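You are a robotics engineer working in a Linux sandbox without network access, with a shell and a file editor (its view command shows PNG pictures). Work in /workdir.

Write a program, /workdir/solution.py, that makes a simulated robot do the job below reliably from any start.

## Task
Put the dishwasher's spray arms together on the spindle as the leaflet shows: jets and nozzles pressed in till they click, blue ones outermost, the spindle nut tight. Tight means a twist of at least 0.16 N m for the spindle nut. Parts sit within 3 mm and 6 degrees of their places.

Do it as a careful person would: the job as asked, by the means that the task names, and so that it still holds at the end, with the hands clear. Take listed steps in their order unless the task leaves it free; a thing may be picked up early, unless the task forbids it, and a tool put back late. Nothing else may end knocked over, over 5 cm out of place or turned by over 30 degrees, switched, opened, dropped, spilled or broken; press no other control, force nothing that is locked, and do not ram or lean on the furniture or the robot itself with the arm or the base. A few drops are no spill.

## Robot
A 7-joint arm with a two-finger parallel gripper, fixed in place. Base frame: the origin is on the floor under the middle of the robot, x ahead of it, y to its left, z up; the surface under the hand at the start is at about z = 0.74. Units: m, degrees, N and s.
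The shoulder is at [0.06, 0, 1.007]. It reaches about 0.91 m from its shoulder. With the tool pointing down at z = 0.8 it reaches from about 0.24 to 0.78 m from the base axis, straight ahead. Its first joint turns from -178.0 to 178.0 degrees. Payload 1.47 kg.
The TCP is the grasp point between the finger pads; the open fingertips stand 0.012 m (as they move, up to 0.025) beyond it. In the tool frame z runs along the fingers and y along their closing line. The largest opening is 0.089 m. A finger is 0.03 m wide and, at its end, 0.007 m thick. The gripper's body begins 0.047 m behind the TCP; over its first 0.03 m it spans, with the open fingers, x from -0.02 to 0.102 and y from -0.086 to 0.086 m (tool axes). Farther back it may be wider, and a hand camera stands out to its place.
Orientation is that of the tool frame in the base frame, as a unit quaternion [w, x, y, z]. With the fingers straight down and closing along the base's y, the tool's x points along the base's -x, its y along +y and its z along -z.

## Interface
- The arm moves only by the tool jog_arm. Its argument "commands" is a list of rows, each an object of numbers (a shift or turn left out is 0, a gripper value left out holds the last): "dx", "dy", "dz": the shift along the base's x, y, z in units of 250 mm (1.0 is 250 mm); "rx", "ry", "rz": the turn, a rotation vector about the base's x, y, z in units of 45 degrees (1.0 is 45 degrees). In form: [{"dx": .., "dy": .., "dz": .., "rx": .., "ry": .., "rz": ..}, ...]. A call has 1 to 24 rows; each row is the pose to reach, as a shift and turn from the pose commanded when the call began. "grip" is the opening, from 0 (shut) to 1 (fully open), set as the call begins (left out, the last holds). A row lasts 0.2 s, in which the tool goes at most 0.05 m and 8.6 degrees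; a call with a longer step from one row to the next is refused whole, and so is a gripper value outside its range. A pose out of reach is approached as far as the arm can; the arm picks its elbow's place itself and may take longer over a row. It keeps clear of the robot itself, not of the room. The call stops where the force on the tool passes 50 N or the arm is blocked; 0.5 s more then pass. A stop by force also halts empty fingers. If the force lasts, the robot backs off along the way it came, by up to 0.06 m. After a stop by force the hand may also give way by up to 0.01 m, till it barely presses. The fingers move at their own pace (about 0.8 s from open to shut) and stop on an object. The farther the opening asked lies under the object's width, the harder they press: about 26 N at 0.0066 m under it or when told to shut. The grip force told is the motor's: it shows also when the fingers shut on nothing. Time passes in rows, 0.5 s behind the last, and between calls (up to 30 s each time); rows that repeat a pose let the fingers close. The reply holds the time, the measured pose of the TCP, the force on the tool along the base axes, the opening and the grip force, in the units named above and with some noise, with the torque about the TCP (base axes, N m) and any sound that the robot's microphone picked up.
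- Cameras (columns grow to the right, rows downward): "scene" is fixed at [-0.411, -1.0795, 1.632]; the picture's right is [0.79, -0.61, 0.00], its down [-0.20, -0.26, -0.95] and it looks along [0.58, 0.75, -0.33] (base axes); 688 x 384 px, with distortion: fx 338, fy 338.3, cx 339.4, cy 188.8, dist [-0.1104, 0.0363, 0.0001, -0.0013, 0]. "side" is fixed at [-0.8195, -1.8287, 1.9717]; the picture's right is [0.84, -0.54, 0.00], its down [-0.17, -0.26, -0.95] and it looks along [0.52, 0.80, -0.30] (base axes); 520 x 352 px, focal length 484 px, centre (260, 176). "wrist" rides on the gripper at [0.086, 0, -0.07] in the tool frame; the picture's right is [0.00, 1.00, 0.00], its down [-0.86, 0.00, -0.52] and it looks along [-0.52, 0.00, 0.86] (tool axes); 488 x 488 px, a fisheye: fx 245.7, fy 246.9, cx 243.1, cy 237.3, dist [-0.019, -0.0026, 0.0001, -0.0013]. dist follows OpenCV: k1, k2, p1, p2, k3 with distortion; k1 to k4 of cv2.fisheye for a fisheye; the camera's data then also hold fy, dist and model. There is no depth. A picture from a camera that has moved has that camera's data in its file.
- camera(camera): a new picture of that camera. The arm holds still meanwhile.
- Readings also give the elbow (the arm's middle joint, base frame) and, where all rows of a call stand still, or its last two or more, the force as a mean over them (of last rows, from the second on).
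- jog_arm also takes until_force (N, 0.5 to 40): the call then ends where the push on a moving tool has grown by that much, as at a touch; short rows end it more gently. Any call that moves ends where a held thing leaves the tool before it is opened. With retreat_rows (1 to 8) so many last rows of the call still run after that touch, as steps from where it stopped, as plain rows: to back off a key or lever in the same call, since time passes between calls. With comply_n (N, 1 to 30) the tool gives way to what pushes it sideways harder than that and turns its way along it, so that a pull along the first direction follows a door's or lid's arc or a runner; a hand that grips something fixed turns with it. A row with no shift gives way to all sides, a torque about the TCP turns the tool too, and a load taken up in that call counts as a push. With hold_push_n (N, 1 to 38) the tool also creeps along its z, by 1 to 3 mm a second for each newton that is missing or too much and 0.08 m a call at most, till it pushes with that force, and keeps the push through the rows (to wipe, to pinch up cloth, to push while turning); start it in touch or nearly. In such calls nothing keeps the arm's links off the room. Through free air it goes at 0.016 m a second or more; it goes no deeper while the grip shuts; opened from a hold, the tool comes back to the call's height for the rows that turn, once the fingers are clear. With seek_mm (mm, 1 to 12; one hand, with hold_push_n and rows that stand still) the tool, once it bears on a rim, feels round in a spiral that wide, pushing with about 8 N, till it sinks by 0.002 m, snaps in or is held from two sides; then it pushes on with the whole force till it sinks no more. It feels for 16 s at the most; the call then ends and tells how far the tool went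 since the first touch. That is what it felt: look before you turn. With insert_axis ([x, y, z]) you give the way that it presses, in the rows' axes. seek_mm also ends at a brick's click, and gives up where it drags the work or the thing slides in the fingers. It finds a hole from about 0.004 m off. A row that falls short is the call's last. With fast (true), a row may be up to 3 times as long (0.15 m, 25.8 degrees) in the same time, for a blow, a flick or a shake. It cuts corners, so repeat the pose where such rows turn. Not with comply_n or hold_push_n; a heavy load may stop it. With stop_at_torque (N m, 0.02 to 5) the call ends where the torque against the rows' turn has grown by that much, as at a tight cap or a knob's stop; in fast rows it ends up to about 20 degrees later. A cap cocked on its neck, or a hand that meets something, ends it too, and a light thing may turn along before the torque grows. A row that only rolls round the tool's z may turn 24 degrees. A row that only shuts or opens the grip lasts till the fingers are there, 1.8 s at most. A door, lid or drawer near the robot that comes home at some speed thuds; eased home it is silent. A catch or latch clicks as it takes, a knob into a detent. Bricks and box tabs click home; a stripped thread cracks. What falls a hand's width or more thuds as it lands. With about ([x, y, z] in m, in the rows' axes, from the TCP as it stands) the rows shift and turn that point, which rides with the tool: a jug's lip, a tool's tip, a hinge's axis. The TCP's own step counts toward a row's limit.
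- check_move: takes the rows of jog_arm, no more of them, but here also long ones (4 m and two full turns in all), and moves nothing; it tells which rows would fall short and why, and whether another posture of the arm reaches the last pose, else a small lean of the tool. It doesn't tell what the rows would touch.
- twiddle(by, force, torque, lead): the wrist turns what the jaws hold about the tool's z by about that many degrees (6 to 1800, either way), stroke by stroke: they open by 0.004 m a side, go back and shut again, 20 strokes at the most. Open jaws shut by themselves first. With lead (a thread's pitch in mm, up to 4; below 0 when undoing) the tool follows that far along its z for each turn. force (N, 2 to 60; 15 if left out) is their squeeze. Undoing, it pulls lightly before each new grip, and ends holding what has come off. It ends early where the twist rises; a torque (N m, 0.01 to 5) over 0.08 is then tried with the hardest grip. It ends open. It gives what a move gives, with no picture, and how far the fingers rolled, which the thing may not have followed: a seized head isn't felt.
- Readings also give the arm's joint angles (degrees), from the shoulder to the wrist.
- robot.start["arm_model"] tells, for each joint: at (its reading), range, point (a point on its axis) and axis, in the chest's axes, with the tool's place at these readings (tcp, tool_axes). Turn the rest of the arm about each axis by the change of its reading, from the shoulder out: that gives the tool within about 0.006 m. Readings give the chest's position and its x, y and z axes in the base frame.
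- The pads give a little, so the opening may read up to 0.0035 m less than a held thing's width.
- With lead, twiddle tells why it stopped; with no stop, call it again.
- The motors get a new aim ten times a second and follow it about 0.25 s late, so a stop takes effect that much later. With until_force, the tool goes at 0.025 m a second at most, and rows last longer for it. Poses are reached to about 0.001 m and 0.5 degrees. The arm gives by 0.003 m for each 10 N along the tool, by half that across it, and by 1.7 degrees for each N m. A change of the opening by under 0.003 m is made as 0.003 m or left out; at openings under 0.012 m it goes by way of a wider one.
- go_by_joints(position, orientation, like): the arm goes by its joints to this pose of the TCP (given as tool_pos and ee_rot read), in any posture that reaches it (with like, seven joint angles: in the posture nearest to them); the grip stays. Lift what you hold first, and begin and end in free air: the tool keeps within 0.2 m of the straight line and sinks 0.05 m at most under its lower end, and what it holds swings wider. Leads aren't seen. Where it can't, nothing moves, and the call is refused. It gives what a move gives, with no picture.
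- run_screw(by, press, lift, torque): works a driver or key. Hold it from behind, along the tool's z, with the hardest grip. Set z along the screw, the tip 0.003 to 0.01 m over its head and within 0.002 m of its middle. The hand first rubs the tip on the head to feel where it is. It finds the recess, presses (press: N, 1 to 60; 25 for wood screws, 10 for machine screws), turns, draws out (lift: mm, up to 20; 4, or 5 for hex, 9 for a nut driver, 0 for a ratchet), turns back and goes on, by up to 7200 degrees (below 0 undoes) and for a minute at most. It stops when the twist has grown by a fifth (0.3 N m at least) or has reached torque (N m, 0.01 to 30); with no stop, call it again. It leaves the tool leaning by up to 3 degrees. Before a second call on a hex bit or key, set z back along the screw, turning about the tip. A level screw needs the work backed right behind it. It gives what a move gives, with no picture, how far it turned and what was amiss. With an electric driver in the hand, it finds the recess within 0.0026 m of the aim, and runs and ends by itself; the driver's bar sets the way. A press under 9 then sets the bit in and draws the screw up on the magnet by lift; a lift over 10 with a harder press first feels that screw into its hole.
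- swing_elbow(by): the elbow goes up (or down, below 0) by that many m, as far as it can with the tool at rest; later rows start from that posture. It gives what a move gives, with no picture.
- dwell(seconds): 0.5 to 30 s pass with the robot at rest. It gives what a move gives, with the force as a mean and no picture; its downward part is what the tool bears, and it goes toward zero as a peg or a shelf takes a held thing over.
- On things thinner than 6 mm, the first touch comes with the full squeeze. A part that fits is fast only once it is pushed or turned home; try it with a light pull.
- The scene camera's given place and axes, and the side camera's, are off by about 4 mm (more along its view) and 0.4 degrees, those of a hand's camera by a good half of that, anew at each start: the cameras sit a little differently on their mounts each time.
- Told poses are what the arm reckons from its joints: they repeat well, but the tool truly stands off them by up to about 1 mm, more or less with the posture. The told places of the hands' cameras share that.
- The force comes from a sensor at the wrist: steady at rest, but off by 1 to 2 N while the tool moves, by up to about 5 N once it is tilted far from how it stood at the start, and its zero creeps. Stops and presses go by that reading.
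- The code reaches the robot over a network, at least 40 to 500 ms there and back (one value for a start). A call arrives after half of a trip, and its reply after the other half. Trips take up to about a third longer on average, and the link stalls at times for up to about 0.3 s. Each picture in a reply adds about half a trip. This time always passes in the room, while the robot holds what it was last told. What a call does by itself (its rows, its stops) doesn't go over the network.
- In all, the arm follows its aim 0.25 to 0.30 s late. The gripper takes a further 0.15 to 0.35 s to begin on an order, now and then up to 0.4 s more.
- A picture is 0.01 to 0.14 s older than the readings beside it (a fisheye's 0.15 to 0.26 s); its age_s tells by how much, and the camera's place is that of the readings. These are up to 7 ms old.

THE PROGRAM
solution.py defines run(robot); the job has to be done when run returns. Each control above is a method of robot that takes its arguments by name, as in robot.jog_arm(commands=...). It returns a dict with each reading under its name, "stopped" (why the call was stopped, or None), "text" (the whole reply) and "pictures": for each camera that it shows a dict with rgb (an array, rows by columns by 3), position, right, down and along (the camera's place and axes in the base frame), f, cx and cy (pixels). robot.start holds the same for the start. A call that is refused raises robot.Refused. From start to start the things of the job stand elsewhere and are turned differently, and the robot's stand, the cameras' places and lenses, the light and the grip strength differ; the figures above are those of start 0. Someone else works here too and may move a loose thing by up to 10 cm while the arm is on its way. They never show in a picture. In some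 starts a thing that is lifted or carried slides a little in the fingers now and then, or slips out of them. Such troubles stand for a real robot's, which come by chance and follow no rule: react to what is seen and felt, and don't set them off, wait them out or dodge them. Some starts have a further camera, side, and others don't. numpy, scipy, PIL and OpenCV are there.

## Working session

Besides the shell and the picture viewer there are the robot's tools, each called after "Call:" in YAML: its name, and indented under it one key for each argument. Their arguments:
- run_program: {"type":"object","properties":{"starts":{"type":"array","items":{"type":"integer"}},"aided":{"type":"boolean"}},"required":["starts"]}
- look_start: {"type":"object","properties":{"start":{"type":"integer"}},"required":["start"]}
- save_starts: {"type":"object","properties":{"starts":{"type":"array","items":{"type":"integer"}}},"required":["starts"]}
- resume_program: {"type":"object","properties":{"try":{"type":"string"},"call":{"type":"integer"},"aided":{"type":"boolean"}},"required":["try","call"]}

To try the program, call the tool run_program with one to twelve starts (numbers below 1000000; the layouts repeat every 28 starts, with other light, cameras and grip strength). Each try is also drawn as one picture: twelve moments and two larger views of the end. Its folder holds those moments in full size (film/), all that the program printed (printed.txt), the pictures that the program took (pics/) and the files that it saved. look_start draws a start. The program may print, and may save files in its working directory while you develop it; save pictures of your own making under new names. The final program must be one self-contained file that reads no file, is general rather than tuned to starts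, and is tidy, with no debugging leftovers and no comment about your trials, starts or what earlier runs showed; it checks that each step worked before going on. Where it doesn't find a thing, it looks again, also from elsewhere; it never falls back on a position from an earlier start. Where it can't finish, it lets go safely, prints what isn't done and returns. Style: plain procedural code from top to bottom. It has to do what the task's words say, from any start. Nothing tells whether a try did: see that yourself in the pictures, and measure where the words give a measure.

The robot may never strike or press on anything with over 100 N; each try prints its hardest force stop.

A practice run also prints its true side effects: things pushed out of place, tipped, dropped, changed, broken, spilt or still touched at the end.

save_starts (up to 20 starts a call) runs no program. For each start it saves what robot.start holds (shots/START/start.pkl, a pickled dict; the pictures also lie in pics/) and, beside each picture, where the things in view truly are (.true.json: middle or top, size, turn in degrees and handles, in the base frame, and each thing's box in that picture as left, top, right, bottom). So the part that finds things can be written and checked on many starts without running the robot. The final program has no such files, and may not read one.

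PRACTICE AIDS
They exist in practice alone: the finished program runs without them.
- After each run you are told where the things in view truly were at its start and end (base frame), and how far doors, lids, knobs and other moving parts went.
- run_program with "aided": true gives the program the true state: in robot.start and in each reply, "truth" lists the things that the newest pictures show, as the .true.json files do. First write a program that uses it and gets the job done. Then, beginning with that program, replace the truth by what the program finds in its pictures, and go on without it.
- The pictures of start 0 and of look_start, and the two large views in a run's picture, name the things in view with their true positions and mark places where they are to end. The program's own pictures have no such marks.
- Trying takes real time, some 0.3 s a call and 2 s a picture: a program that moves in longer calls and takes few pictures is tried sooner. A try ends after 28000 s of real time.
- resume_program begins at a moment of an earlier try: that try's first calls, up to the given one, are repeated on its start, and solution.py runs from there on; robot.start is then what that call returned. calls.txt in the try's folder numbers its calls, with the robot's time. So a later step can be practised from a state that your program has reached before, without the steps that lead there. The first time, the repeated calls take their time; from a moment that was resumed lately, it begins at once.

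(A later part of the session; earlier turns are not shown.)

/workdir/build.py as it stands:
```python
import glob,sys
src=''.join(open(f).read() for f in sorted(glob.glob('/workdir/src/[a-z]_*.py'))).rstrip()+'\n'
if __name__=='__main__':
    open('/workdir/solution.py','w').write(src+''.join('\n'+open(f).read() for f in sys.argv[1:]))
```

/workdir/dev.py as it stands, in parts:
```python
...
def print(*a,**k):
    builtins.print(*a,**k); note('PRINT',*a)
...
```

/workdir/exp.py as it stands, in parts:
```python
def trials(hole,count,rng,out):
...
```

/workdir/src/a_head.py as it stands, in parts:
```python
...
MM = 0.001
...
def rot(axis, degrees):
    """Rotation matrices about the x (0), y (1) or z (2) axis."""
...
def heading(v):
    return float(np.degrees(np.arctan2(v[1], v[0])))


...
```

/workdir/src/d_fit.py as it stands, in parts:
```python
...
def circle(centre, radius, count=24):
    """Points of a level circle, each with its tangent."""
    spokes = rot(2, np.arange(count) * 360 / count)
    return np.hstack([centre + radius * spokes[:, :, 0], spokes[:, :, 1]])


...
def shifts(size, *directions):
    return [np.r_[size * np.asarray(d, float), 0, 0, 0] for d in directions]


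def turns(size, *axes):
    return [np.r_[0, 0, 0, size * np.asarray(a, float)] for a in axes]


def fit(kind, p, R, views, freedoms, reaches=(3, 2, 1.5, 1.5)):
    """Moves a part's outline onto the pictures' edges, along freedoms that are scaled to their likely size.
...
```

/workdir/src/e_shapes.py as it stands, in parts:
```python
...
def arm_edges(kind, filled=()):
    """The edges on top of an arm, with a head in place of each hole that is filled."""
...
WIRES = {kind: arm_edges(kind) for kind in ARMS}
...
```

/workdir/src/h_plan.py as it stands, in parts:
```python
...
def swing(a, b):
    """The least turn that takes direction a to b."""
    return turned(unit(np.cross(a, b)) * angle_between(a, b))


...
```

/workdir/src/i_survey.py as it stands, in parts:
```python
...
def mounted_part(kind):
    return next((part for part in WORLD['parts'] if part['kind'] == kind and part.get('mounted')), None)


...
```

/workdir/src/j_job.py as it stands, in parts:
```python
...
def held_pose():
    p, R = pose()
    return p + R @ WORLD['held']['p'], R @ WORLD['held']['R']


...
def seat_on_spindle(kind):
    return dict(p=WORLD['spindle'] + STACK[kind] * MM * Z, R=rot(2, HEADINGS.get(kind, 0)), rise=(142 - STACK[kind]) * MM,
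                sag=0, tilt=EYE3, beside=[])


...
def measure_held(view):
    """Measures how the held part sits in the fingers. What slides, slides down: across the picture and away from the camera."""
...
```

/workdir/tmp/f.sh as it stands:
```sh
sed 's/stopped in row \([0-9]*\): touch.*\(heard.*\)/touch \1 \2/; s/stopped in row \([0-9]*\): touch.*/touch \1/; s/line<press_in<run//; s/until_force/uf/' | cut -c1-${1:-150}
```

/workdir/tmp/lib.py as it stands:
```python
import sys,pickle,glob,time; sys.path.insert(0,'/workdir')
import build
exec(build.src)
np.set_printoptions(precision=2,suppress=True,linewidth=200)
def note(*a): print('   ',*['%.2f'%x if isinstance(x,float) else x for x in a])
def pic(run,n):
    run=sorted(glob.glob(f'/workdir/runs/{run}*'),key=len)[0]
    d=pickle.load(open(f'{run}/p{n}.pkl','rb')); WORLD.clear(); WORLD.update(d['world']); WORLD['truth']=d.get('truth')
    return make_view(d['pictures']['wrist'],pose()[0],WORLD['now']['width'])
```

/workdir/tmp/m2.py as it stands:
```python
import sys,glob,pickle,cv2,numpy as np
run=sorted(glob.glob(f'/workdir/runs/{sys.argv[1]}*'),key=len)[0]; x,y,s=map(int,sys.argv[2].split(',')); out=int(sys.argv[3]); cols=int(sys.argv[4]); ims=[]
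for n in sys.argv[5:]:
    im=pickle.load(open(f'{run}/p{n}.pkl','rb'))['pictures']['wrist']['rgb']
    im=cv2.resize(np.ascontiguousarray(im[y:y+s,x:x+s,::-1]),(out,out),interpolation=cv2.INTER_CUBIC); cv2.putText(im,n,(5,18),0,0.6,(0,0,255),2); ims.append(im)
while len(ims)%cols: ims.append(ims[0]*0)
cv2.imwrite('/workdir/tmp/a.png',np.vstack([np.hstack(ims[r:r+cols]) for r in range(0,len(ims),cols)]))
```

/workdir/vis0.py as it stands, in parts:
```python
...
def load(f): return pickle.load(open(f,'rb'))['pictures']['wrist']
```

View /workdir/tmp/a.png

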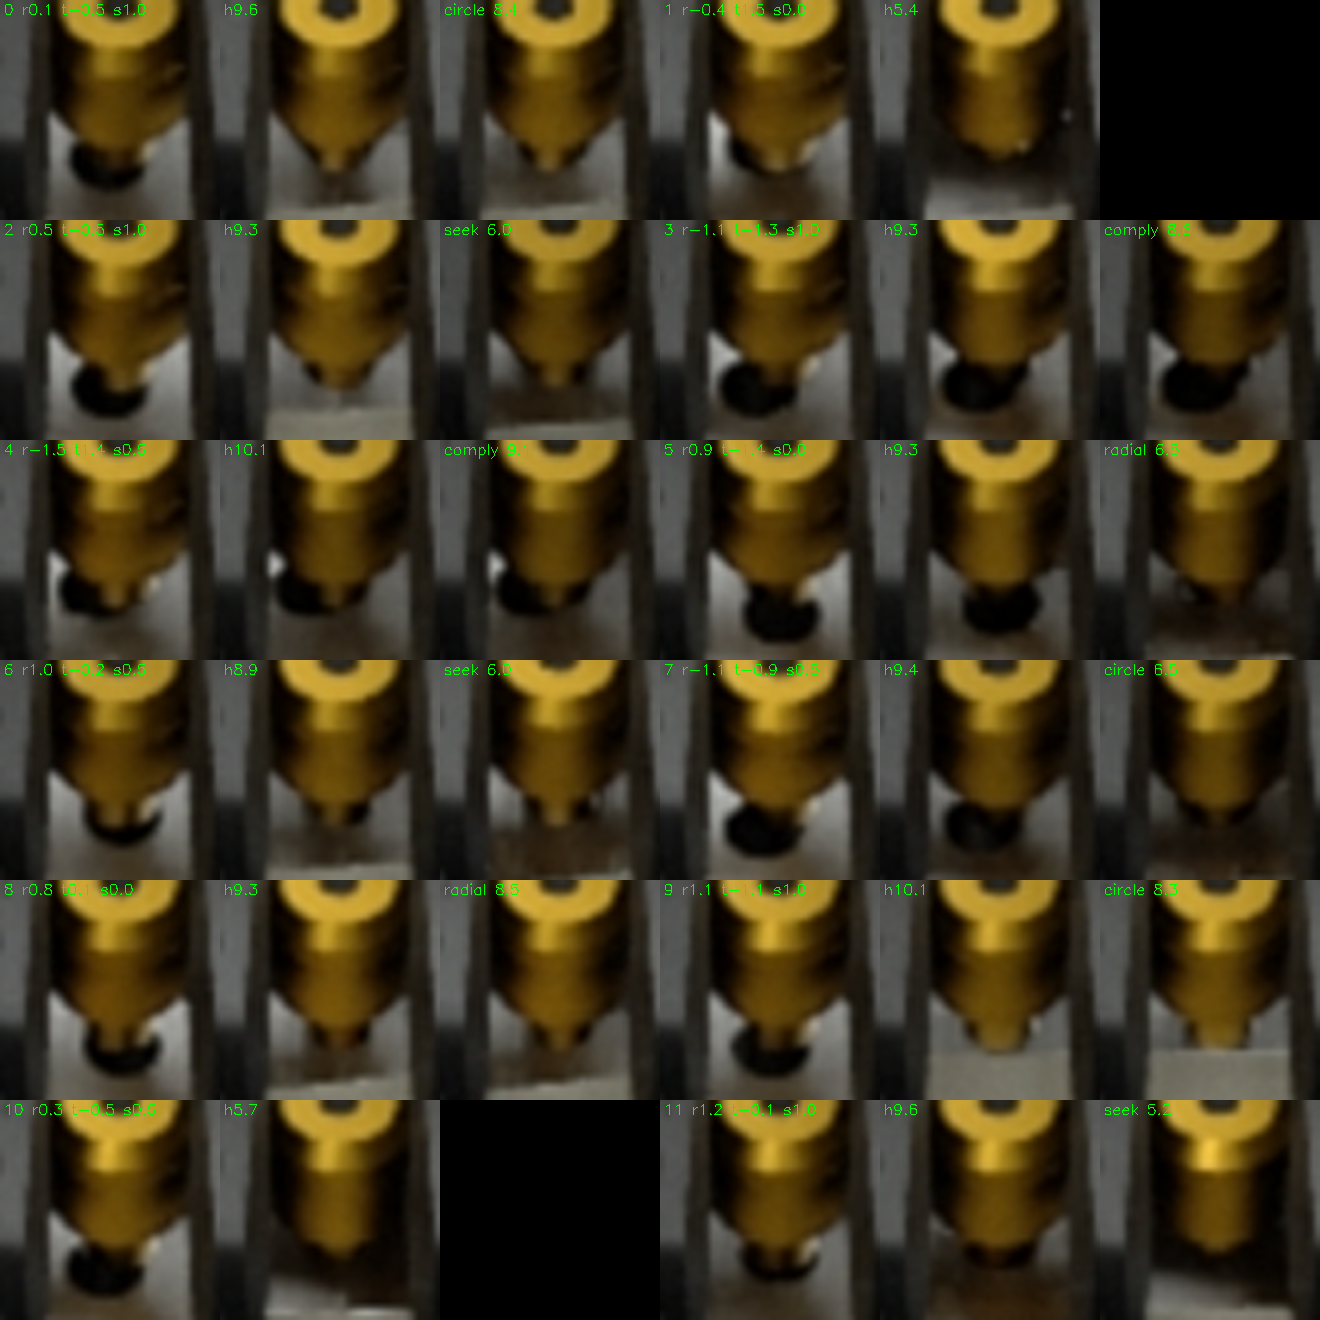

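```bash
cd /workdir && python3 - <<'E'
import pickle
T=pickle.load(open('runs/024_start6/trials.pkl','rb'))
print(' '.join(str(T[i][k]) for i in (2,9,10) for k in 'BC'))
E
python3 tmp/m2.py 024_start6 94,100,300 440 4 $(python3 -c "
import pickle
T=pickle.load(open('runs/024_start6/trials.pkl','rb'))
print(' '.join(str(T[i][k]) for i in (2,9,10,0) for k in 'BC'))"); grep -A12 -m3 -B12 "TRIAL" runs/024_start6/log.txt | tmp/f.sh 400 | tail -42
```

```text
241 243 311 313 321 323
225 PIC look<trials<_run cpu 69
226 427s trials<_run<run  [701.5 313.3 861.2] e F[0.3, 4.5, 0.8] w14.8  
227 PIC look<trials<_run cpu 69
    TRIAL 0.12 0.11 -0.47 1.00 9.59 circle 8.39 False
228 428s line<trials<_run  [701.4 312.6 885.2] e[-0.1 -0.7 -3.3] F[-1.3, 4.1, -2.9] w14.8  
229 429s line<trials<_run  [700.3 313.2 888.2] e[-1.2 -0.1 -0.3] F[-1.0, 4.0, -3.2] w14.8  
230 PIC look<trials<_run cpu 69
    held nozzle [0.8  0.22 0.29 0.15 0.29 0.09 0.2 ] [ 0.13 -0.02  0.11] [-0.    0.63  0.27] at [-15.65  -0.25  17.58] [100.     0.65  -0.19]
    true-est (tool) [-1.3 -0.7 -1.6] tilt true 5 est 4.9
    arm narrow arm 0.87 [-0.79 -0.49  0.27] 57.16 [-0.16 -0.04]
231 431s line<trials<_run  [702.2 308.9 879.7] e[-0.5  0.   0.1] F[-0.5, 3.5, -3.3] w14.8  
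232 432s line<trials<_run  [701.9 308.8 874.4] e[-0.8 -0.1 -0.2] F[-0.5, 3.8, -3.3] w14.8  
233 PIC look<trials<_run cpu 69
234 435s line<trials<_run {'uf': 8} [703.7 309.  858.2] e[ 1.   0.1 13.3] F[-0.4, 4.2, -0.2] w14.8 touch 10
235 PIC look<trials<_run cpu 69
    TRIAL 0.12 -0.38 1.46 0.00 5.35   False
236 437s line<trials<_run  [702.4 309.2 886.6] e[-1.3  0.2 -1.9] F[-1.0, 3.8, -3.4] w14.8  
237 438s line<trials<_run  [703.3 308.6 889. ] e[-0.4 -0.4  0.5] F[-0.6, 3.8, -3.6] w14.8  
238 PIC look<trials<_run cpu 69
    held nozzle [0.81 0.18 0.22 0.19 0.15 0.11 0.18] [-0.06  0.   -0.07] [ 0.   -0.39  0.21] at [-15.71  -0.24  17.51] [99.99  1.03  0.49]
    true-est (tool) [-1.8 -1.2 -1.5] tilt true 0 est 0.7
    arm narrow arm 0.85 [-0.6  -0.25  0.47] 58.18 [-0.01 -0.01]
239 440s line<trials<_run  [703.5 310.9 880.4] e[-0.3 -0.3  0.5] F[-0.5, 3.8, -3.6] w14.8  
240 441s line<trials<_run  [703.9 311.  875.8] e[ 0.1 -0.2  0.9] F[-1.2, 3.6, -3.1] w14.8  
241 PIC look<trials<_run cpu 69
242 444s line<trials<_run {'uf': 8} [704.6 310.7 862.4] e[ 0.8 -0.5 17.2] F[-1.1, 3.7, -0.8] w14.8 touch 9
243 PIC look<trials<_run cpu 69
244 461s trials<_run<run {'hold_push_n': 8, 'seek_mm': 3, 'insert_axis': [0, 0, -1]} [705.2 310.  859. ] e F[-2.4, 1.4, 4.8] w14.8  ['the tool went since the first touch: [0.0012, -0.0009, -0.0024]']
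245 PIC look<trials<_run cpu 69
    TRIAL 0.12 0.52 -0.51 1.00 9.35 seek 5.99 False
246 463s line<trials<_run  [704.1 312.1 882.5] e[-1.1  2.1 -6.2] F[-0.8, 3.6, -3.3] w14.8  
247 464s line<trials<_run  [705.7 309.6 888.1] e[ 0.5 -0.4 -0.6] F[-1.0, 3.5, -3.4] w14.8  
248 PIC look<trials<_run cpu 69
    held nozzle [0.81 0.23 0.32 0.13 0.17 0.09 0.1 ] [0.21 0.   0.24] [ 0.   -0.16 -0.18] at [-15.5   -0.24  17.75] [99.99  0.7   0.77]
    true-est (tool) [-0.5 -0.3 -1.9] tilt true 6 est 4.9
    arm narrow arm 0.84 [-0.16 -0.12  0.27] 56.46 [-0.2   0.04]
249 466s line<trials<_run  [707.2 307.4 879.1] e[ 0.1 -0.4  0.1] F[-0.8, 3.6, -3.2] w14.8  
250 467s line<trials<_run  [707.4 307.6 874. ] e[ 0.3 -0.2 -0. ] F[-0.9, 4.0, -3.5] w14.8  
251 PIC look<trials<_run cpu 69
252 470s line<trials<_run {'uf': 8} [708.  306.8 861.6] e[ 0.9 -1.  17.2] F[-0.6, 3.2, -0.6] w14.8 touch 8
253 PIC look<trials<_run cpu 69
254 472s trials<_run<run {'comply_n': 1} [707.6 307.2 860.9] e F[-0.9, 3.2, 1.4] w14.8  
```

View /workdir/tmp/a.png

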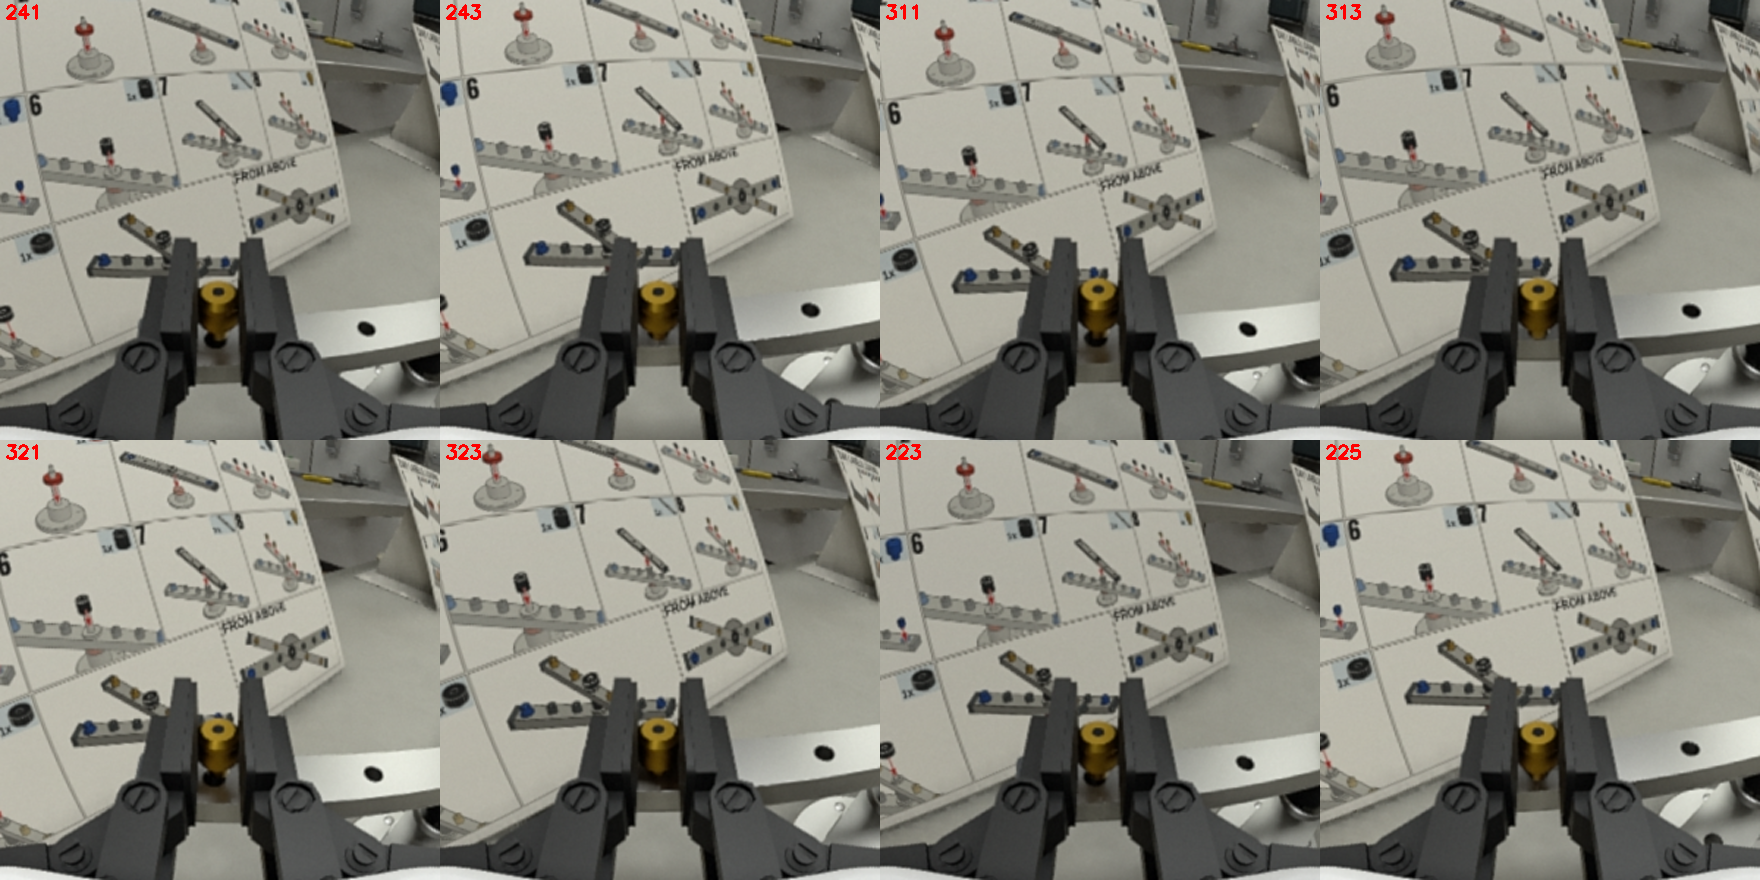

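```bash
cd /workdir && cat > tmp/t36.py <<'E'
exec(open('/workdir/tmp/lib.py').read())
def note(*a): pass
def check_held(): return ''
def armfit(v,arm,hole,tipped,facing):
    seat=seat_on_spindle(arm['kind'])['p']; WIRES['mounted arm']=arm_edges(arm['kind'],arm['filled']); tries=[]
    for R in rot(2,facing+np.arange(-6,7,2.)):
        o=R[:,0]*np.sign(hole[0]); R=swing(Z,Z+(0.085 if tipped else 1e-6)*o)@R
        fr=shifts(0.7*MM,X,Y)+shifts(0.3*MM,Z)+turns(3,Z)+turns(1,R[:,1])+turns(1.5,R[:,0])
        tries.append(fit('mounted arm',seat+tipped*0.9*MM*Z,R,[v],fr,(5,3,2,1.5,1.5)))
    return max(tries,key=lambda t:t[2])
out=[]
for run in sys.argv[1:]:
    for i,r in enumerate(pickle.load(open(f'runs/{run}/trials.pkl','rb'))):
        res=dict(r,run=run,i=i)
        for k in 'BCD':
            if k not in r: continue
            v=pic(run,r[k]); arm=mounted_part('narrow arm'); hole=np.array([r['hole'],0,0.014]); measure_held(v)
            p,R,s=armfit(v,arm,hole,k!='B',heading(arm['R'][:,0]))
            hp,hR=held_pose(); tip=(hp-0.010*hR[:,2]-p)@R-hole; tip[:2]*=np.sign(hole[0])
            o=R[:,0]*np.sign(hole[0])
            res['f'+k]=dict(tip=tip/MM,head=heading(R[:,0]),tilt=-o[2]*57.3,roll=R[2,1]*57.3*np.sign(hole[0]),s=s,c=(p-seat_on_spindle('narrow arm')['p'])/MM,ax=hR[:,2]@R*57.3*np.sign(hole[0]))
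        out.append(res)
pickle.dump(out,open(f'tmp/fits_{sys.argv[1]}.pkl','wb'))
E
(python3 tmp/t36.py 024_start{0,2,4,5,6,7} & python3 tmp/t36.py 024_start{9,11,12,14,16}; wait); cat > tmp/t37.py <<'E'
import pickle,numpy as np,glob
np.set_printoptions(precision=1,suppress=True,linewidth=200)
T=[r for f in glob.glob('tmp/fits_024*.pkl') for r in pickle.load(open(f,'rb'))]
if __name__=='__main__':
  for r in T:
    if r['run'] in('024_start6','024_start9'):
        B,C=r['fB'],r['fC']
        print(r['run'][9:],r['i'],'s',r['share'],'B',B['tip'],'C',C['tip'],'dhead %.1f tilt %.1f roll %.1f sup %.2f h %.1f'%(C['head']-B['head'],C['tilt'],C['roll'],C['s'],r['h']),(r['fb'],r['fD']['tip']) if 'fD' in r else '')
E
python3 tmp/t37.py | sed 's/np.str_//; s/array//'
```

```text
9 0 s 0.0 B [ 1.2 -0.8  2.4] C [0.4 9.8 1.2] dhead -5.3 tilt 5.8 roll 0.1 sup 0.86 h 9.3 (('seek'), ([-0.1,  6.8, -1.2]))
9 1 s 1.0 B [-0.4  0.9  1.5] C [-0.2  0.6 -0.9] dhead -1.0 tilt 6.1 roll -0.4 sup 0.83 h 7.2 (('comply'), ([-0.2,  0.5, -1. ]))
9 2 s 0.0 B [0.8 0.6 1.7] C [ 1.3  0.3 -1. ] dhead -0.3 tilt 5.9 roll -0.3 sup 0.84 h 7.2 (('radial'), ([ 1.6,  0.2, -1.2]))
9 3 s 1.0 B [-1.1 -0.6  2.2] C [-1.7 -1.1 -1.7] dhead -0.5 tilt 6.0 roll -0.1 sup 0.83 h 6.7 
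9 4 s 0.0 B [-2.2  2.1  0.5] C [-2.3  1.8 -1.3] dhead -0.6 tilt 5.7 roll -0.1 sup 0.85 h 7.6 (('comply'), ([-1.8,  2.1, -0.6]))
9 5 s 1.0 B [-0.3 -0.6  2.4] C [-0.2 -0.8 -1.2] dhead -0.7 tilt 5.9 roll 0.1 sup 0.86 h 7.5 (('seek'), ([ 0.4,  0.2, -6. ]))
9 6 s 1.0 B [-1.   0.2  2. ] C [-1.  -0.1 -4.6] dhead -0.5 tilt 5.9 roll -0.2 sup 0.83 h 4.0 
9 7 s 0.0 B [0.7 1.4 1.9] C [ 1.4  0.7 -4.6] dhead -0.5 tilt 6.0 roll -0.5 sup 0.83 h 3.6 
9 8 s 1.0 B [0.6 1.  2. ] C [ 0.8  0.9 -4.3] dhead -0.5 tilt 5.9 roll -0.0 sup 0.82 h 4.5 
9 9 s 1.0 B [-1.2  0.3  2.5] C [-0.9 -0.2 -4.8] dhead -0.3 tilt 5.9 roll -0.1 sup 0.82 h 3.8 
9 10 s 0.5 B [-0.7 -0.4  2.2] C [-2.  -2.  -6.9] dhead -0.5 tilt 5.7 roll 0.0 sup 0.83 h 2.2 
9 11 s 0.5 B [ 1.  -1.1  2.4] C [ 1.  -1.3 -4.7] dhead -0.6 tilt 5.8 roll 0.1 sup 0.83 h 3.6 
9 12 s 0.0 B [-1.8  0.6  3.7] C [-1.4 -1.7 -6.8] dhead 0.4 tilt 5.8 roll -0.1 sup 0.83 h 1.0 
9 13 s 0.0 B [-0.7 -0.1  0.5] C [-1.1 -1.6 -6.4] dhead 0.1 tilt 5.8 roll -0.1 sup 0.83 h 2.6 
9 14 s 0.0 B [ 0.6 -1.7  2.4] C [-2.8 -4.6 -3.2] dhead -0.8 tilt 5.7 roll -0.2 sup 0.81 h 3.7 
9 15 s 0.5 B [-0.4 -1.1  1.8] C [-1.4 -1.8 -6.9] dhead -0.9 tilt 5.7 roll 0.0 sup 0.83 h 2.3 
9 16 s 1.0 B [-1.3  0.3  2.4] C [-4.4 -4.1 -5.3] dhead -0.1 tilt 5.8 roll -0.1 sup 0.80 h 1.8 
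9 17 s 0.5 B [-0.5  0.7  3. ] C [-0.9 -5.3  0.7] dhead 3.7 tilt 5.6 roll 0.5 sup 0.73 h 9.4 (('seek'), ([-1.8, -7.6, -5.4]))
9 18 s 0.5 B [ 0.2 -0.9  2.9] C [-0.  -0.9 -2.2] dhead 0.5 tilt 5.8 roll 0.0 sup 0.68 h 6.6 
9 19 s 0.5 B [-0.5 -1.4  3.5] C [-1.7 -1.6 -3.2] dhead 0.7 tilt 5.3 roll 0.4 sup 0.69 h 6.0 
9 20 s 0.5 B [1.3 0.6 3.3] C [-1.1  0.4 -5.5] dhead 0.5 tilt 4.2 roll 0.1 sup 0.62 h 6.0 
9 21 s 0.0 B [ 1.1 -0.4  1.1] C [ 0.5 -0.4 -3.1] dhead 0.6 tilt 5.4 roll 0.2 sup 0.73 h 5.9 
9 22 s 0.0 B [ 0.8 -1.4  3. ] C [ 0.3 -1.8 -2.6] dhead 0.9 tilt 5.7 roll 0.2 sup 0.72 h 6.2 
9 23 s 0.0 B [-0.5 -1.   2.7] C [-1.2 -1.4 -3.2] dhead 0.4 tilt 5.4 roll 0.1 sup 0.71 h 6.0 
9 24 s 0.5 B [-0.7  1.2  1.8] C [-1.8  1.  -5.2] dhead 0.5 tilt 4.0 roll -0.1 sup 0.61 h 6.6 
9 25 s 0.5 B [-0.8  0.6  1.8] C [-0.5  0.9 -2.1] dhead 0.3 tilt 5.6 roll 0.1 sup 0.71 h 6.9 
9 26 s 0.5 B [-0.7 -0.1  2. ] C [-0.8 -0.5 -2.7] dhead 0.6 tilt 5.6 roll 0.2 sup 0.69 h 6.4 
9 27 s 0.0 B [-1.2  0.8  2.2] C [-1.1  0.8 -2.8] dhead 0.2 tilt 5.5 roll 0.4 sup 0.72 h 6.4 
9 28 s 0.5 B [-0.  -0.   0.4] C [-0.5 -0.3 -2.4] dhead 0.3 tilt 5.7 roll 0.4 sup 0.73 h 6.1 
9 29 s 0.0 B [ 0.7 -2.1  1.6] C [ 0.7 -2.2 -2.6] dhead 0.7 tilt 5.6 roll 0.1 sup 0.68 h 4.9 
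9 30 s 1.0 B [ 0.1 -0.8  1.9] C [-0.4 -0.9 -2.4] dhead 0.3 tilt 5.5 roll 0.2 sup 0.68 h 6.7 
9 31 s 1.0 B [-0.1 -0.8 -0.1] C [-2.  -1.2 -4.1] dhead 0.9 tilt 4.5 roll 0.0 sup 0.62 h 7.2 (('radial'), ([-0.8, -1.2, -4.5]))
9 32 s 1.0 B [-0.2  1.1  2.7] C [-1.   1.2 -2.4] dhead 0.3 tilt 5.6 roll 0.2 sup 0.69 h 6.6 
9 33 s 0.5 B [-0.2  1.   0.8] C [-1.   0.8 -2.5] dhead 0.3 tilt 5.8 roll 0.4 sup 0.70 h 5.8 
6 0 s 1.0 B [-0.2  0.6  2.1] C [-0.2  5.1  1.1] dhead -3.0 tilt 5.7 roll -0.3 sup 0.86 h 9.6 (('circle'), ([0.5, 4.8, 0.6]))
6 1 s 0.0 B [-0.6  2.6  1.8] C [ 1.   0.5 -3.4] dhead 0.2 tilt 5.6 roll -0.2 sup 0.87 h 5.4 
6 2 s 1.0 B [0.3 0.3 3.5] C [-0.6  7.1  0.8] dhead -3.7 tilt 5.5 roll -0.1 sup 0.81 h 9.3 (('seek'), ([-0.4,  4.4,  0.3]))
6 3 s 1.0 B [-1.2 -1.3  1.8] C [-1.8 -2.2  0.1] dhead -0.4 tilt 5.4 roll -0.3 sup 0.85 h 9.3 (('comply'), ([-1.5, -1.7,  0.6]))
6 4 s 0.5 B [-1.5  1.2  1.7] C [-2.4  1.1  0.7] dhead -0.4 tilt 5.6 roll -0.3 sup 0.86 h 10.1 (('comply'), ([-2.6,  1.1,  0.9]))
6 5 s 0.0 B [ 1.1 -2.1  2.5] C [ 0.6 -2.2  0.7] dhead -0.4 tilt 5.7 roll -0.1 sup 0.83 h 9.3 (('radial'), ([ 0.7,  0.3, -1.7]))
6 6 s 0.5 B [1.7 1.1 3. ] C [1.1 3.9 0.4] dhead -1.8 tilt 5.5 roll -0.4 sup 0.85 h 8.9 (('seek'), ([1.5, 2.2, 0.2]))
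6 7 s 0.5 B [-0.9 -1.6  1.8] C [-1.1 -0.9  0.8] dhead -0.6 tilt 5.6 roll -0.4 sup 0.88 h 9.4 (('circle'), ([ 0.9, -0.2, -2.1]))
6 8 s 0.0 B [ 1.3 -0.3  2.8] C [0.6 4.9 0.5] dhead -2.8 tilt 5.4 roll -0.3 sup 0.88 h 9.3 (('radial'), ([0.6, 5.1, 0.6]))
6 9 s 1.0 B [ 0.1 -0.8  2.6] C [-0.1  8.8  0.3] dhead -5.1 tilt 5.0 roll 0.0 sup 0.85 h 10.1 (('circle'), ([0.6, 9. , 0.1]))
6 10 s 0.5 B [-0.4 -1.2  1.7] C [ 1.1 -0.1 -4.2] dhead -0.8 tilt 4.9 roll -0.3 sup 0.83 h 5.7 
6 11 s 1.0 B [0.9 0.3 0.6] C [ 1.1  0.5 -1.6] dhead -0.5 tilt 4.9 roll -0.1 sup 0.81 h 9.6 (('seek'), ([ 1.2,  0.2, -4.8]))
6 12 s 1.0 B [1.  6.6 0.9] C [1.7 6.3 0.3] dhead -0.3 tilt 5.2 roll -0.3 sup 0.80 h 13.5 (('comply'), ([1.7, 6.7, 0.5]))
6 13 s 0.5 B [-0.7 -0.8  2.6] C [-1.  -0.9  0.2] dhead -0.7 tilt 5.3 roll -0.3 sup 0.83 h 9.4 (('comply'), ([-0.9, -1.1,  0.2]))
6 14 s 1.0 B [-2.   0.1  1.7] C [-2.   0.5 -0.1] dhead -0.6 tilt 5.1 roll -0.1 sup 0.84 h 9.5 (('comply'), ([-1.9,  0.7,  0.2]))
6 15 s 1.0 B [ 0.9 -1.4  2.1] C [0.9 5.2 0.6] dhead -3.7 tilt 5.4 roll -0.5 sup 0.81 h 9.4 (('radial'), ([0.5, 5.2, 0.6]))
6 16 s 0.5 B [ 1.1 -0.7  2.3] C [0.2 6.5 0.1] dhead -3.6 tilt 5.1 roll -0.7 sup 0.77 h 9.6 (('radial'), ([ 0.4,  6.5, -0.8]))
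6 17 s 1.0 B [0.2 2.1 3.2] C [-0.1 -4.5 -1. ] dhead 2.4 tilt 4.9 roll -0.8 sup 0.72 h 9.1 (('comply'), ([-0.1, -4.7, -1.2]))
6 18 s 1.0 B [-1.6 -0.1  3.1] C [-1.7 -0.3  0.9] dhead -0.6 tilt 5.5 roll -0.3 sup 0.80 h 9.2 (('comply'), ([-1.7, -0. ,  1.1]))
6 19 s 1.0 B [-1.8  1.   2.1] C [-2.3  1.1  2.2] dhead -0.5 tilt 5.7 roll -0.2 sup 0.79 h 11.5 (('circle'), ([-1.7,  0.9,  1.8]))
6 20 s 0.0 B [0.4 8.2 1.3] C [-0.4  8.   1.6] dhead 0.4 tilt 5.8 roll -0.2 sup 0.77 h 9.7 (('comply'), ([-0.1,  8.1,  1.9]))
6 21 s 0.0 B [0.4 0.6 1.9] C [-0.   2.9  1.3] dhead -0.4 tilt 5.7 roll -0.5 sup 0.77 h 9.5 (('seek'), ([ 0.2,  0.5, -2.6]))
6 22 s 0.5 B [-0.5  3.1  1.3] C [-1.   2.8  1.1] dhead 0.4 tilt 5.7 roll -0.2 sup 0.76 h 11.4 (('comply'), ([-1. ,  2.8,  0.8]))
6 23 s 1.0 B [0.5 1.  2.4] C [-0.4 -8.8  1. ] dhead 4.8 tilt 5.5 roll 0.3 sup 0.75 h 9.6 (('seek'), ([  0.8, -12.2,  -0.2]))
6 24 s 1.0 B [-0.6  0.7  1.7] C [-0.8  0.  -0.9] dhead 0.8 tilt 5.7 roll 0.0 sup 0.75 h 7.5 (('circle'), ([-3. , -3. , -2.7]))
6 25 s 0.5 B [-0.6 -0.4  2.7] C [-0.7 -1.1 -1.3] dhead 0.3 tilt 5.6 roll -0.7 sup 0.76 h 7.2 (('seek'), ([-0.4, -0.6, -4.5]))
6 26 s 0.0 B [-0.3 -1.8  0.2] C [-0.9 -2.2  0. ] dhead 0.1 tilt 5.5 roll -0.0 sup 0.74 h 12.4 (('comply'), ([-0.9, -2. , -0. ]))
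6 27 s 0.0 B [1.3 1.6 1.6] C [ 1.1 -2.3  0. ] dhead 2.1 tilt 5.5 roll -0.2 sup 0.76 h 8.4 (('radial'), ([ 1.1, -2.2,  0.3]))
6 28 s 0.0 B [0.6 0.6 2.3] C [-0.3 -3.9  0.2] dhead 2.3 tilt 5.4 roll 0.4 sup 0.78 h 8.9 (('comply'), ([-0.2, -3.8,  0.2]))
6 29 s 1.0 B [-1.   0.6  2.6] C [-1.6 -6.6 -0.1] dhead 3.5 tilt 5.4 roll 0.1 sup 0.82 h 8.9 (('seek'), ([-2. , -7.4, -0.2]))
6 30 s 0.5 B [-1.4  2.2  1.6] C [-1.7  1.9 -0.5] dhead 0.5 tilt 5.3 roll 0.3 sup 0.76 h 9.0 (('comply'), ([-1.8,  2. , -0.6]))
6 31 s 0.5 B [-1.1  1.3  2.4] C [-1.6  1.1 -0.2] dhead 0.3 tilt 5.5 roll 0.3 sup 0.74 h 8.7 (('radial'), ([-0.7, -0.8, -2.9]))
6 32 s 1.0 B [-3.   0.6  2.4] C [-3.5  0.2 -0.4] dhead 0.5 tilt 5.4 roll 0.5 sup 0.77 h 8.7 (('comply'), ([-3.5,  0.2, -0.4]))
6 33 s 1.0 B [-2.1  0.6  1.1] C [-1.1 -1.  -6.1] dhead 1.2 tilt 5.3 roll 0.2 sup 0.75 h 2.9 
6 34 s 1.0 B [-2.1 -1.3  1.1] C [-3.   1.9 -0.7] dhead -1.3 tilt 5.3 roll 0.6 sup 0.72 h 8.6 (('radial'), ([-2.2,  2. , -0.3]))
6 35 s 1.0 B [-0.1  0.1  2.6] C [-0.8 -7.1 -0.6] dhead 3.6 tilt 5.3 roll 0.1 sup 0.77 h 8.3 (('seek'), ([-1.1, -9. , -1. ]))
6 36 s 0.5 B [-0.4 -0.5  1.5] C [-1.6  1.5 -1.5] dhead -0.5 tilt 5.3 roll 0.3 sup 0.81 h 7.8 (('seek'), ([-4.9, -2.9, -4.9]))
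```

```bash
cd /workdir && cat > tmp/t38.py <<'E'
__name__='x'
exec(open('tmp/t37.py').read())
import cv2
im=np.full((620,1240,3),255,np.uint8)
def cls(r,k='C'):
    t=r['f'+k]['tip']; return 'deep' if t[2]<-3.3 else 'in' if t[2]<-0.7 and np.hypot(*t[:2])<2.5 else 'deck'
cnt={}
for r in T:
    B,C=r['fB'],r['fC']; sg=np.sign(r['hole']); kick=abs(C['head']-B['head']+0.4*sg)>1.2 and cls(r)=='deck'
    c='kick' if kick else cls(r); cnt[c,r['share']]=cnt.get((c,r['share']),0)+1
    col={'kick':(0,0,255),'deck':(0,0,0),'in':(255,0,0),'deep':(0,180,0)}[c]
    for x0,t in ((310,B['tip']),(930,C['tip'])):
        cv2.circle(im,(int(x0+t[0]*60),int(310-t[1]*sg*60)),4,col,-1 if sg>0 else 1)
for x0 in (310,930):
    for k in (1,2,3): cv2.circle(im,(x0,310),60*k,(200,200,200),1)
cv2.putText(im,'B: right=outward, up=toward robot; red kick, black deck, blue shallow, green deep',(5,15),0,0.5,(0,0,0)); cv2.imwrite('tmp/a.png',im)
print(sorted(cnt.items()))
for fb in ('radial','circle','seek'):
    print(fb)
    for r in sorted((r for r in T if r['fb']==fb and 'fD' in r and cls(r)!='deep' and abs(r['fC']['tip'][1])<2.5),key=lambda r:-r['fC']['tip'][2]): print('  ',r['fC']['tip']*[1,np.sign(r['hole']),1],'>',r['fD']['tip']*[1,np.sign(r['hole']),1],end=';')
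    print()
E
python3 tmp/t38.py
```

```text
[(('deck', np.float64(0.0)), 31), (('deck', np.float64(0.5)), 30), (('deck', np.float64(1.0)), 23), (('deep', np.float64(0.0)), 23), (('deep', np.float64(0.5)), 32), (('deep', np.float64(1.0)), 32), (('in', np.float64(0.0)), 24), (('in', np.float64(0.5)), 25), (('in', np.float64(1.0)), 22), (('kick', np.float64(0.0)), 31), (('kick', np.float64(0.5)), 26), (('kick', np.float64(1.0)), 47)]
radial
   [-1.  -1.4  2.1] > [-0.6 -1.5  2.3];   [-0.2 -0.9  1.6] > [ 0.6  0.5 -1.4];   [-2.3  1.1  1.5] > [-2.   1.2  1.7];   [ 0.9 -1.7  1.5] > [ 1.  -1.1  1.9];   [-3.3  1.5  1.4] > [-3.2  1.4  1.5];   [-1.1 -1.6  1.1] > [ 0.1  0.4 -1.4];   [-1.6 -0.3  1. ] > [ 0.2 -0.2 -2. ];   [-0.  -1.9  0.8] > [-1.1 -2.5 -1.1];   [ 0.6 -2.2  0.7] > [ 0.7  0.3 -1.7];   [1.1 2.3 0. ] > [1.1 2.2 0.3];   [ 1.8  1.8 -0.1] > [ 1.9  1.5 -0.2];   [-1.6 -1.1 -0.2] > [-0.7  0.8 -2.9];   [-2.1 -0.2 -0.3] > [-1.1  0.2 -1.9];   [ 0.   1.6 -0.4] > [-0.   1.6 -0.4];   [-0.6  1.8 -0.4] > [-0.  -0.5 -3.9];   [ 1.5 -0.3 -0.6] > [ 1.4 -0.3 -0.5];   [-3.  -1.9 -0.7] > [-2.2 -2.  -0.3];   [ 1.3  0.3 -1. ] > [ 1.6  0.2 -1.2];   [ 0.3 -1.  -1.3] > [-0.6 -0.8 -1.5];   [ 0.6  1.  -1.4] > [ 0.1  0.9 -1.5];   [-0.3 -1.1 -1.4] > [-1.1 -1.1 -3.1];   [ 0.5  0.8 -1.7] > [ 0.7  0.4 -1.6];
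circle
   [-2.3  1.1  2.2] > [-1.7  0.9  1.8];   [-0.5 -1.4  2. ] > [-0.5 -1.4  2.1];   [-1.7  2.1  1.3] > [-1.5  1.8  1.1];   [-2.5 -0.4  1.1] > [-0.1  0.8 -1.3];   [-1.1 -0.9  0.8] > [ 0.9 -0.2 -2.1];   [ 0.9  1.6 -0. ] > [ 0.1 -0.3 -2.8];   [-2.7  0.6 -0.3] > [-3.1  0.5 -0.7];   [-1.9 -1.2 -0.6] > [-1.9 -1.4 -0.7];   [-2.3  0.1 -0.8] > [-2.1 -0.  -0.9];   [-1.3 -1.8 -0.9] > [-1.  -2.3 -0.8];   [-0.8 -0.  -0.9] > [-3.   3.  -2.7];   [-1.7  2.1 -1.1] > [-1.6  1.9 -1.5];   [-0.9  0.6 -1.5] > [-0.8  0.6 -1.9];   [-1.7 -0.9 -2.4] > [-1.6 -0.8 -4. ];
seek
   [-0.7 -0.1  2. ] > [ 1.9  1.4 -2.8];   [-2.5 -0.5  1.8] > [-7.5  0.8 -3. ];   [-0.5  2.5  1.6] > [-1.4  0.7 -2.5];   [ 0.2 -1.8  1.4] > [ 0.9 -0.  -2.6];   [ 0.9 -0.6  1.4] > [ 1.4  1.9 -3.9];   [-0.7 -2.1  1.3] > [-1.  -2.4 -1.2];   [-0.2 -0.3  0.9] > [ 0.6  1.3 -3. ];   [-0.3 -2.1  0.7] > [-0.8 -1.7 -5.1];   [-1.5  1.8  0. ] > [-0.5 -0.8 -4.4];   [-1.9 -1.1 -0. ] > [ 0.1 -0.  -4.9];   [-1.8  0.6 -0.1] > [-1.3 -2.5 -8. ];   [ 1.1  2.2 -0.7] > [ 1.9  4.2 -1.7];   [-2.3 -0.2 -0.9] > [-0.2 -0.6 -5.1];   [ 1.3 -1.8 -1. ] > [ 2.9 -0.2 -5.3];   [-0.2 -0.8 -1.2] > [ 0.4  0.2 -6. ];   [-0.7  1.1 -1.3] > [-0.4  0.6 -4.5];   [-1.6 -1.5 -1.5] > [-4.9  2.9 -4.9];   [-1.3  1.9 -1.5] > [-0.2 -0.5 -2.6];   [ 1.1  0.5 -1.6] > [ 1.2  0.2 -4.8];   [-1.6  1.6 -1.8] > [-6.3 -5.2 -5.8];   [ 0.4 -2.1 -1.8] > [-3.1 -3.  -6.7];   [-1.5  1.4 -1.9] > [-2.6  2.3 -2.7];   [-1.7 -0.1 -2.3] > [-0.4  2.6 -3.3];   [-2.1  2.5 -2.5] > [-1.6  2.6 -2.6];   [-0.1 -0.4 -2.8] > [ 1.6 -0.9 -1.6];
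```

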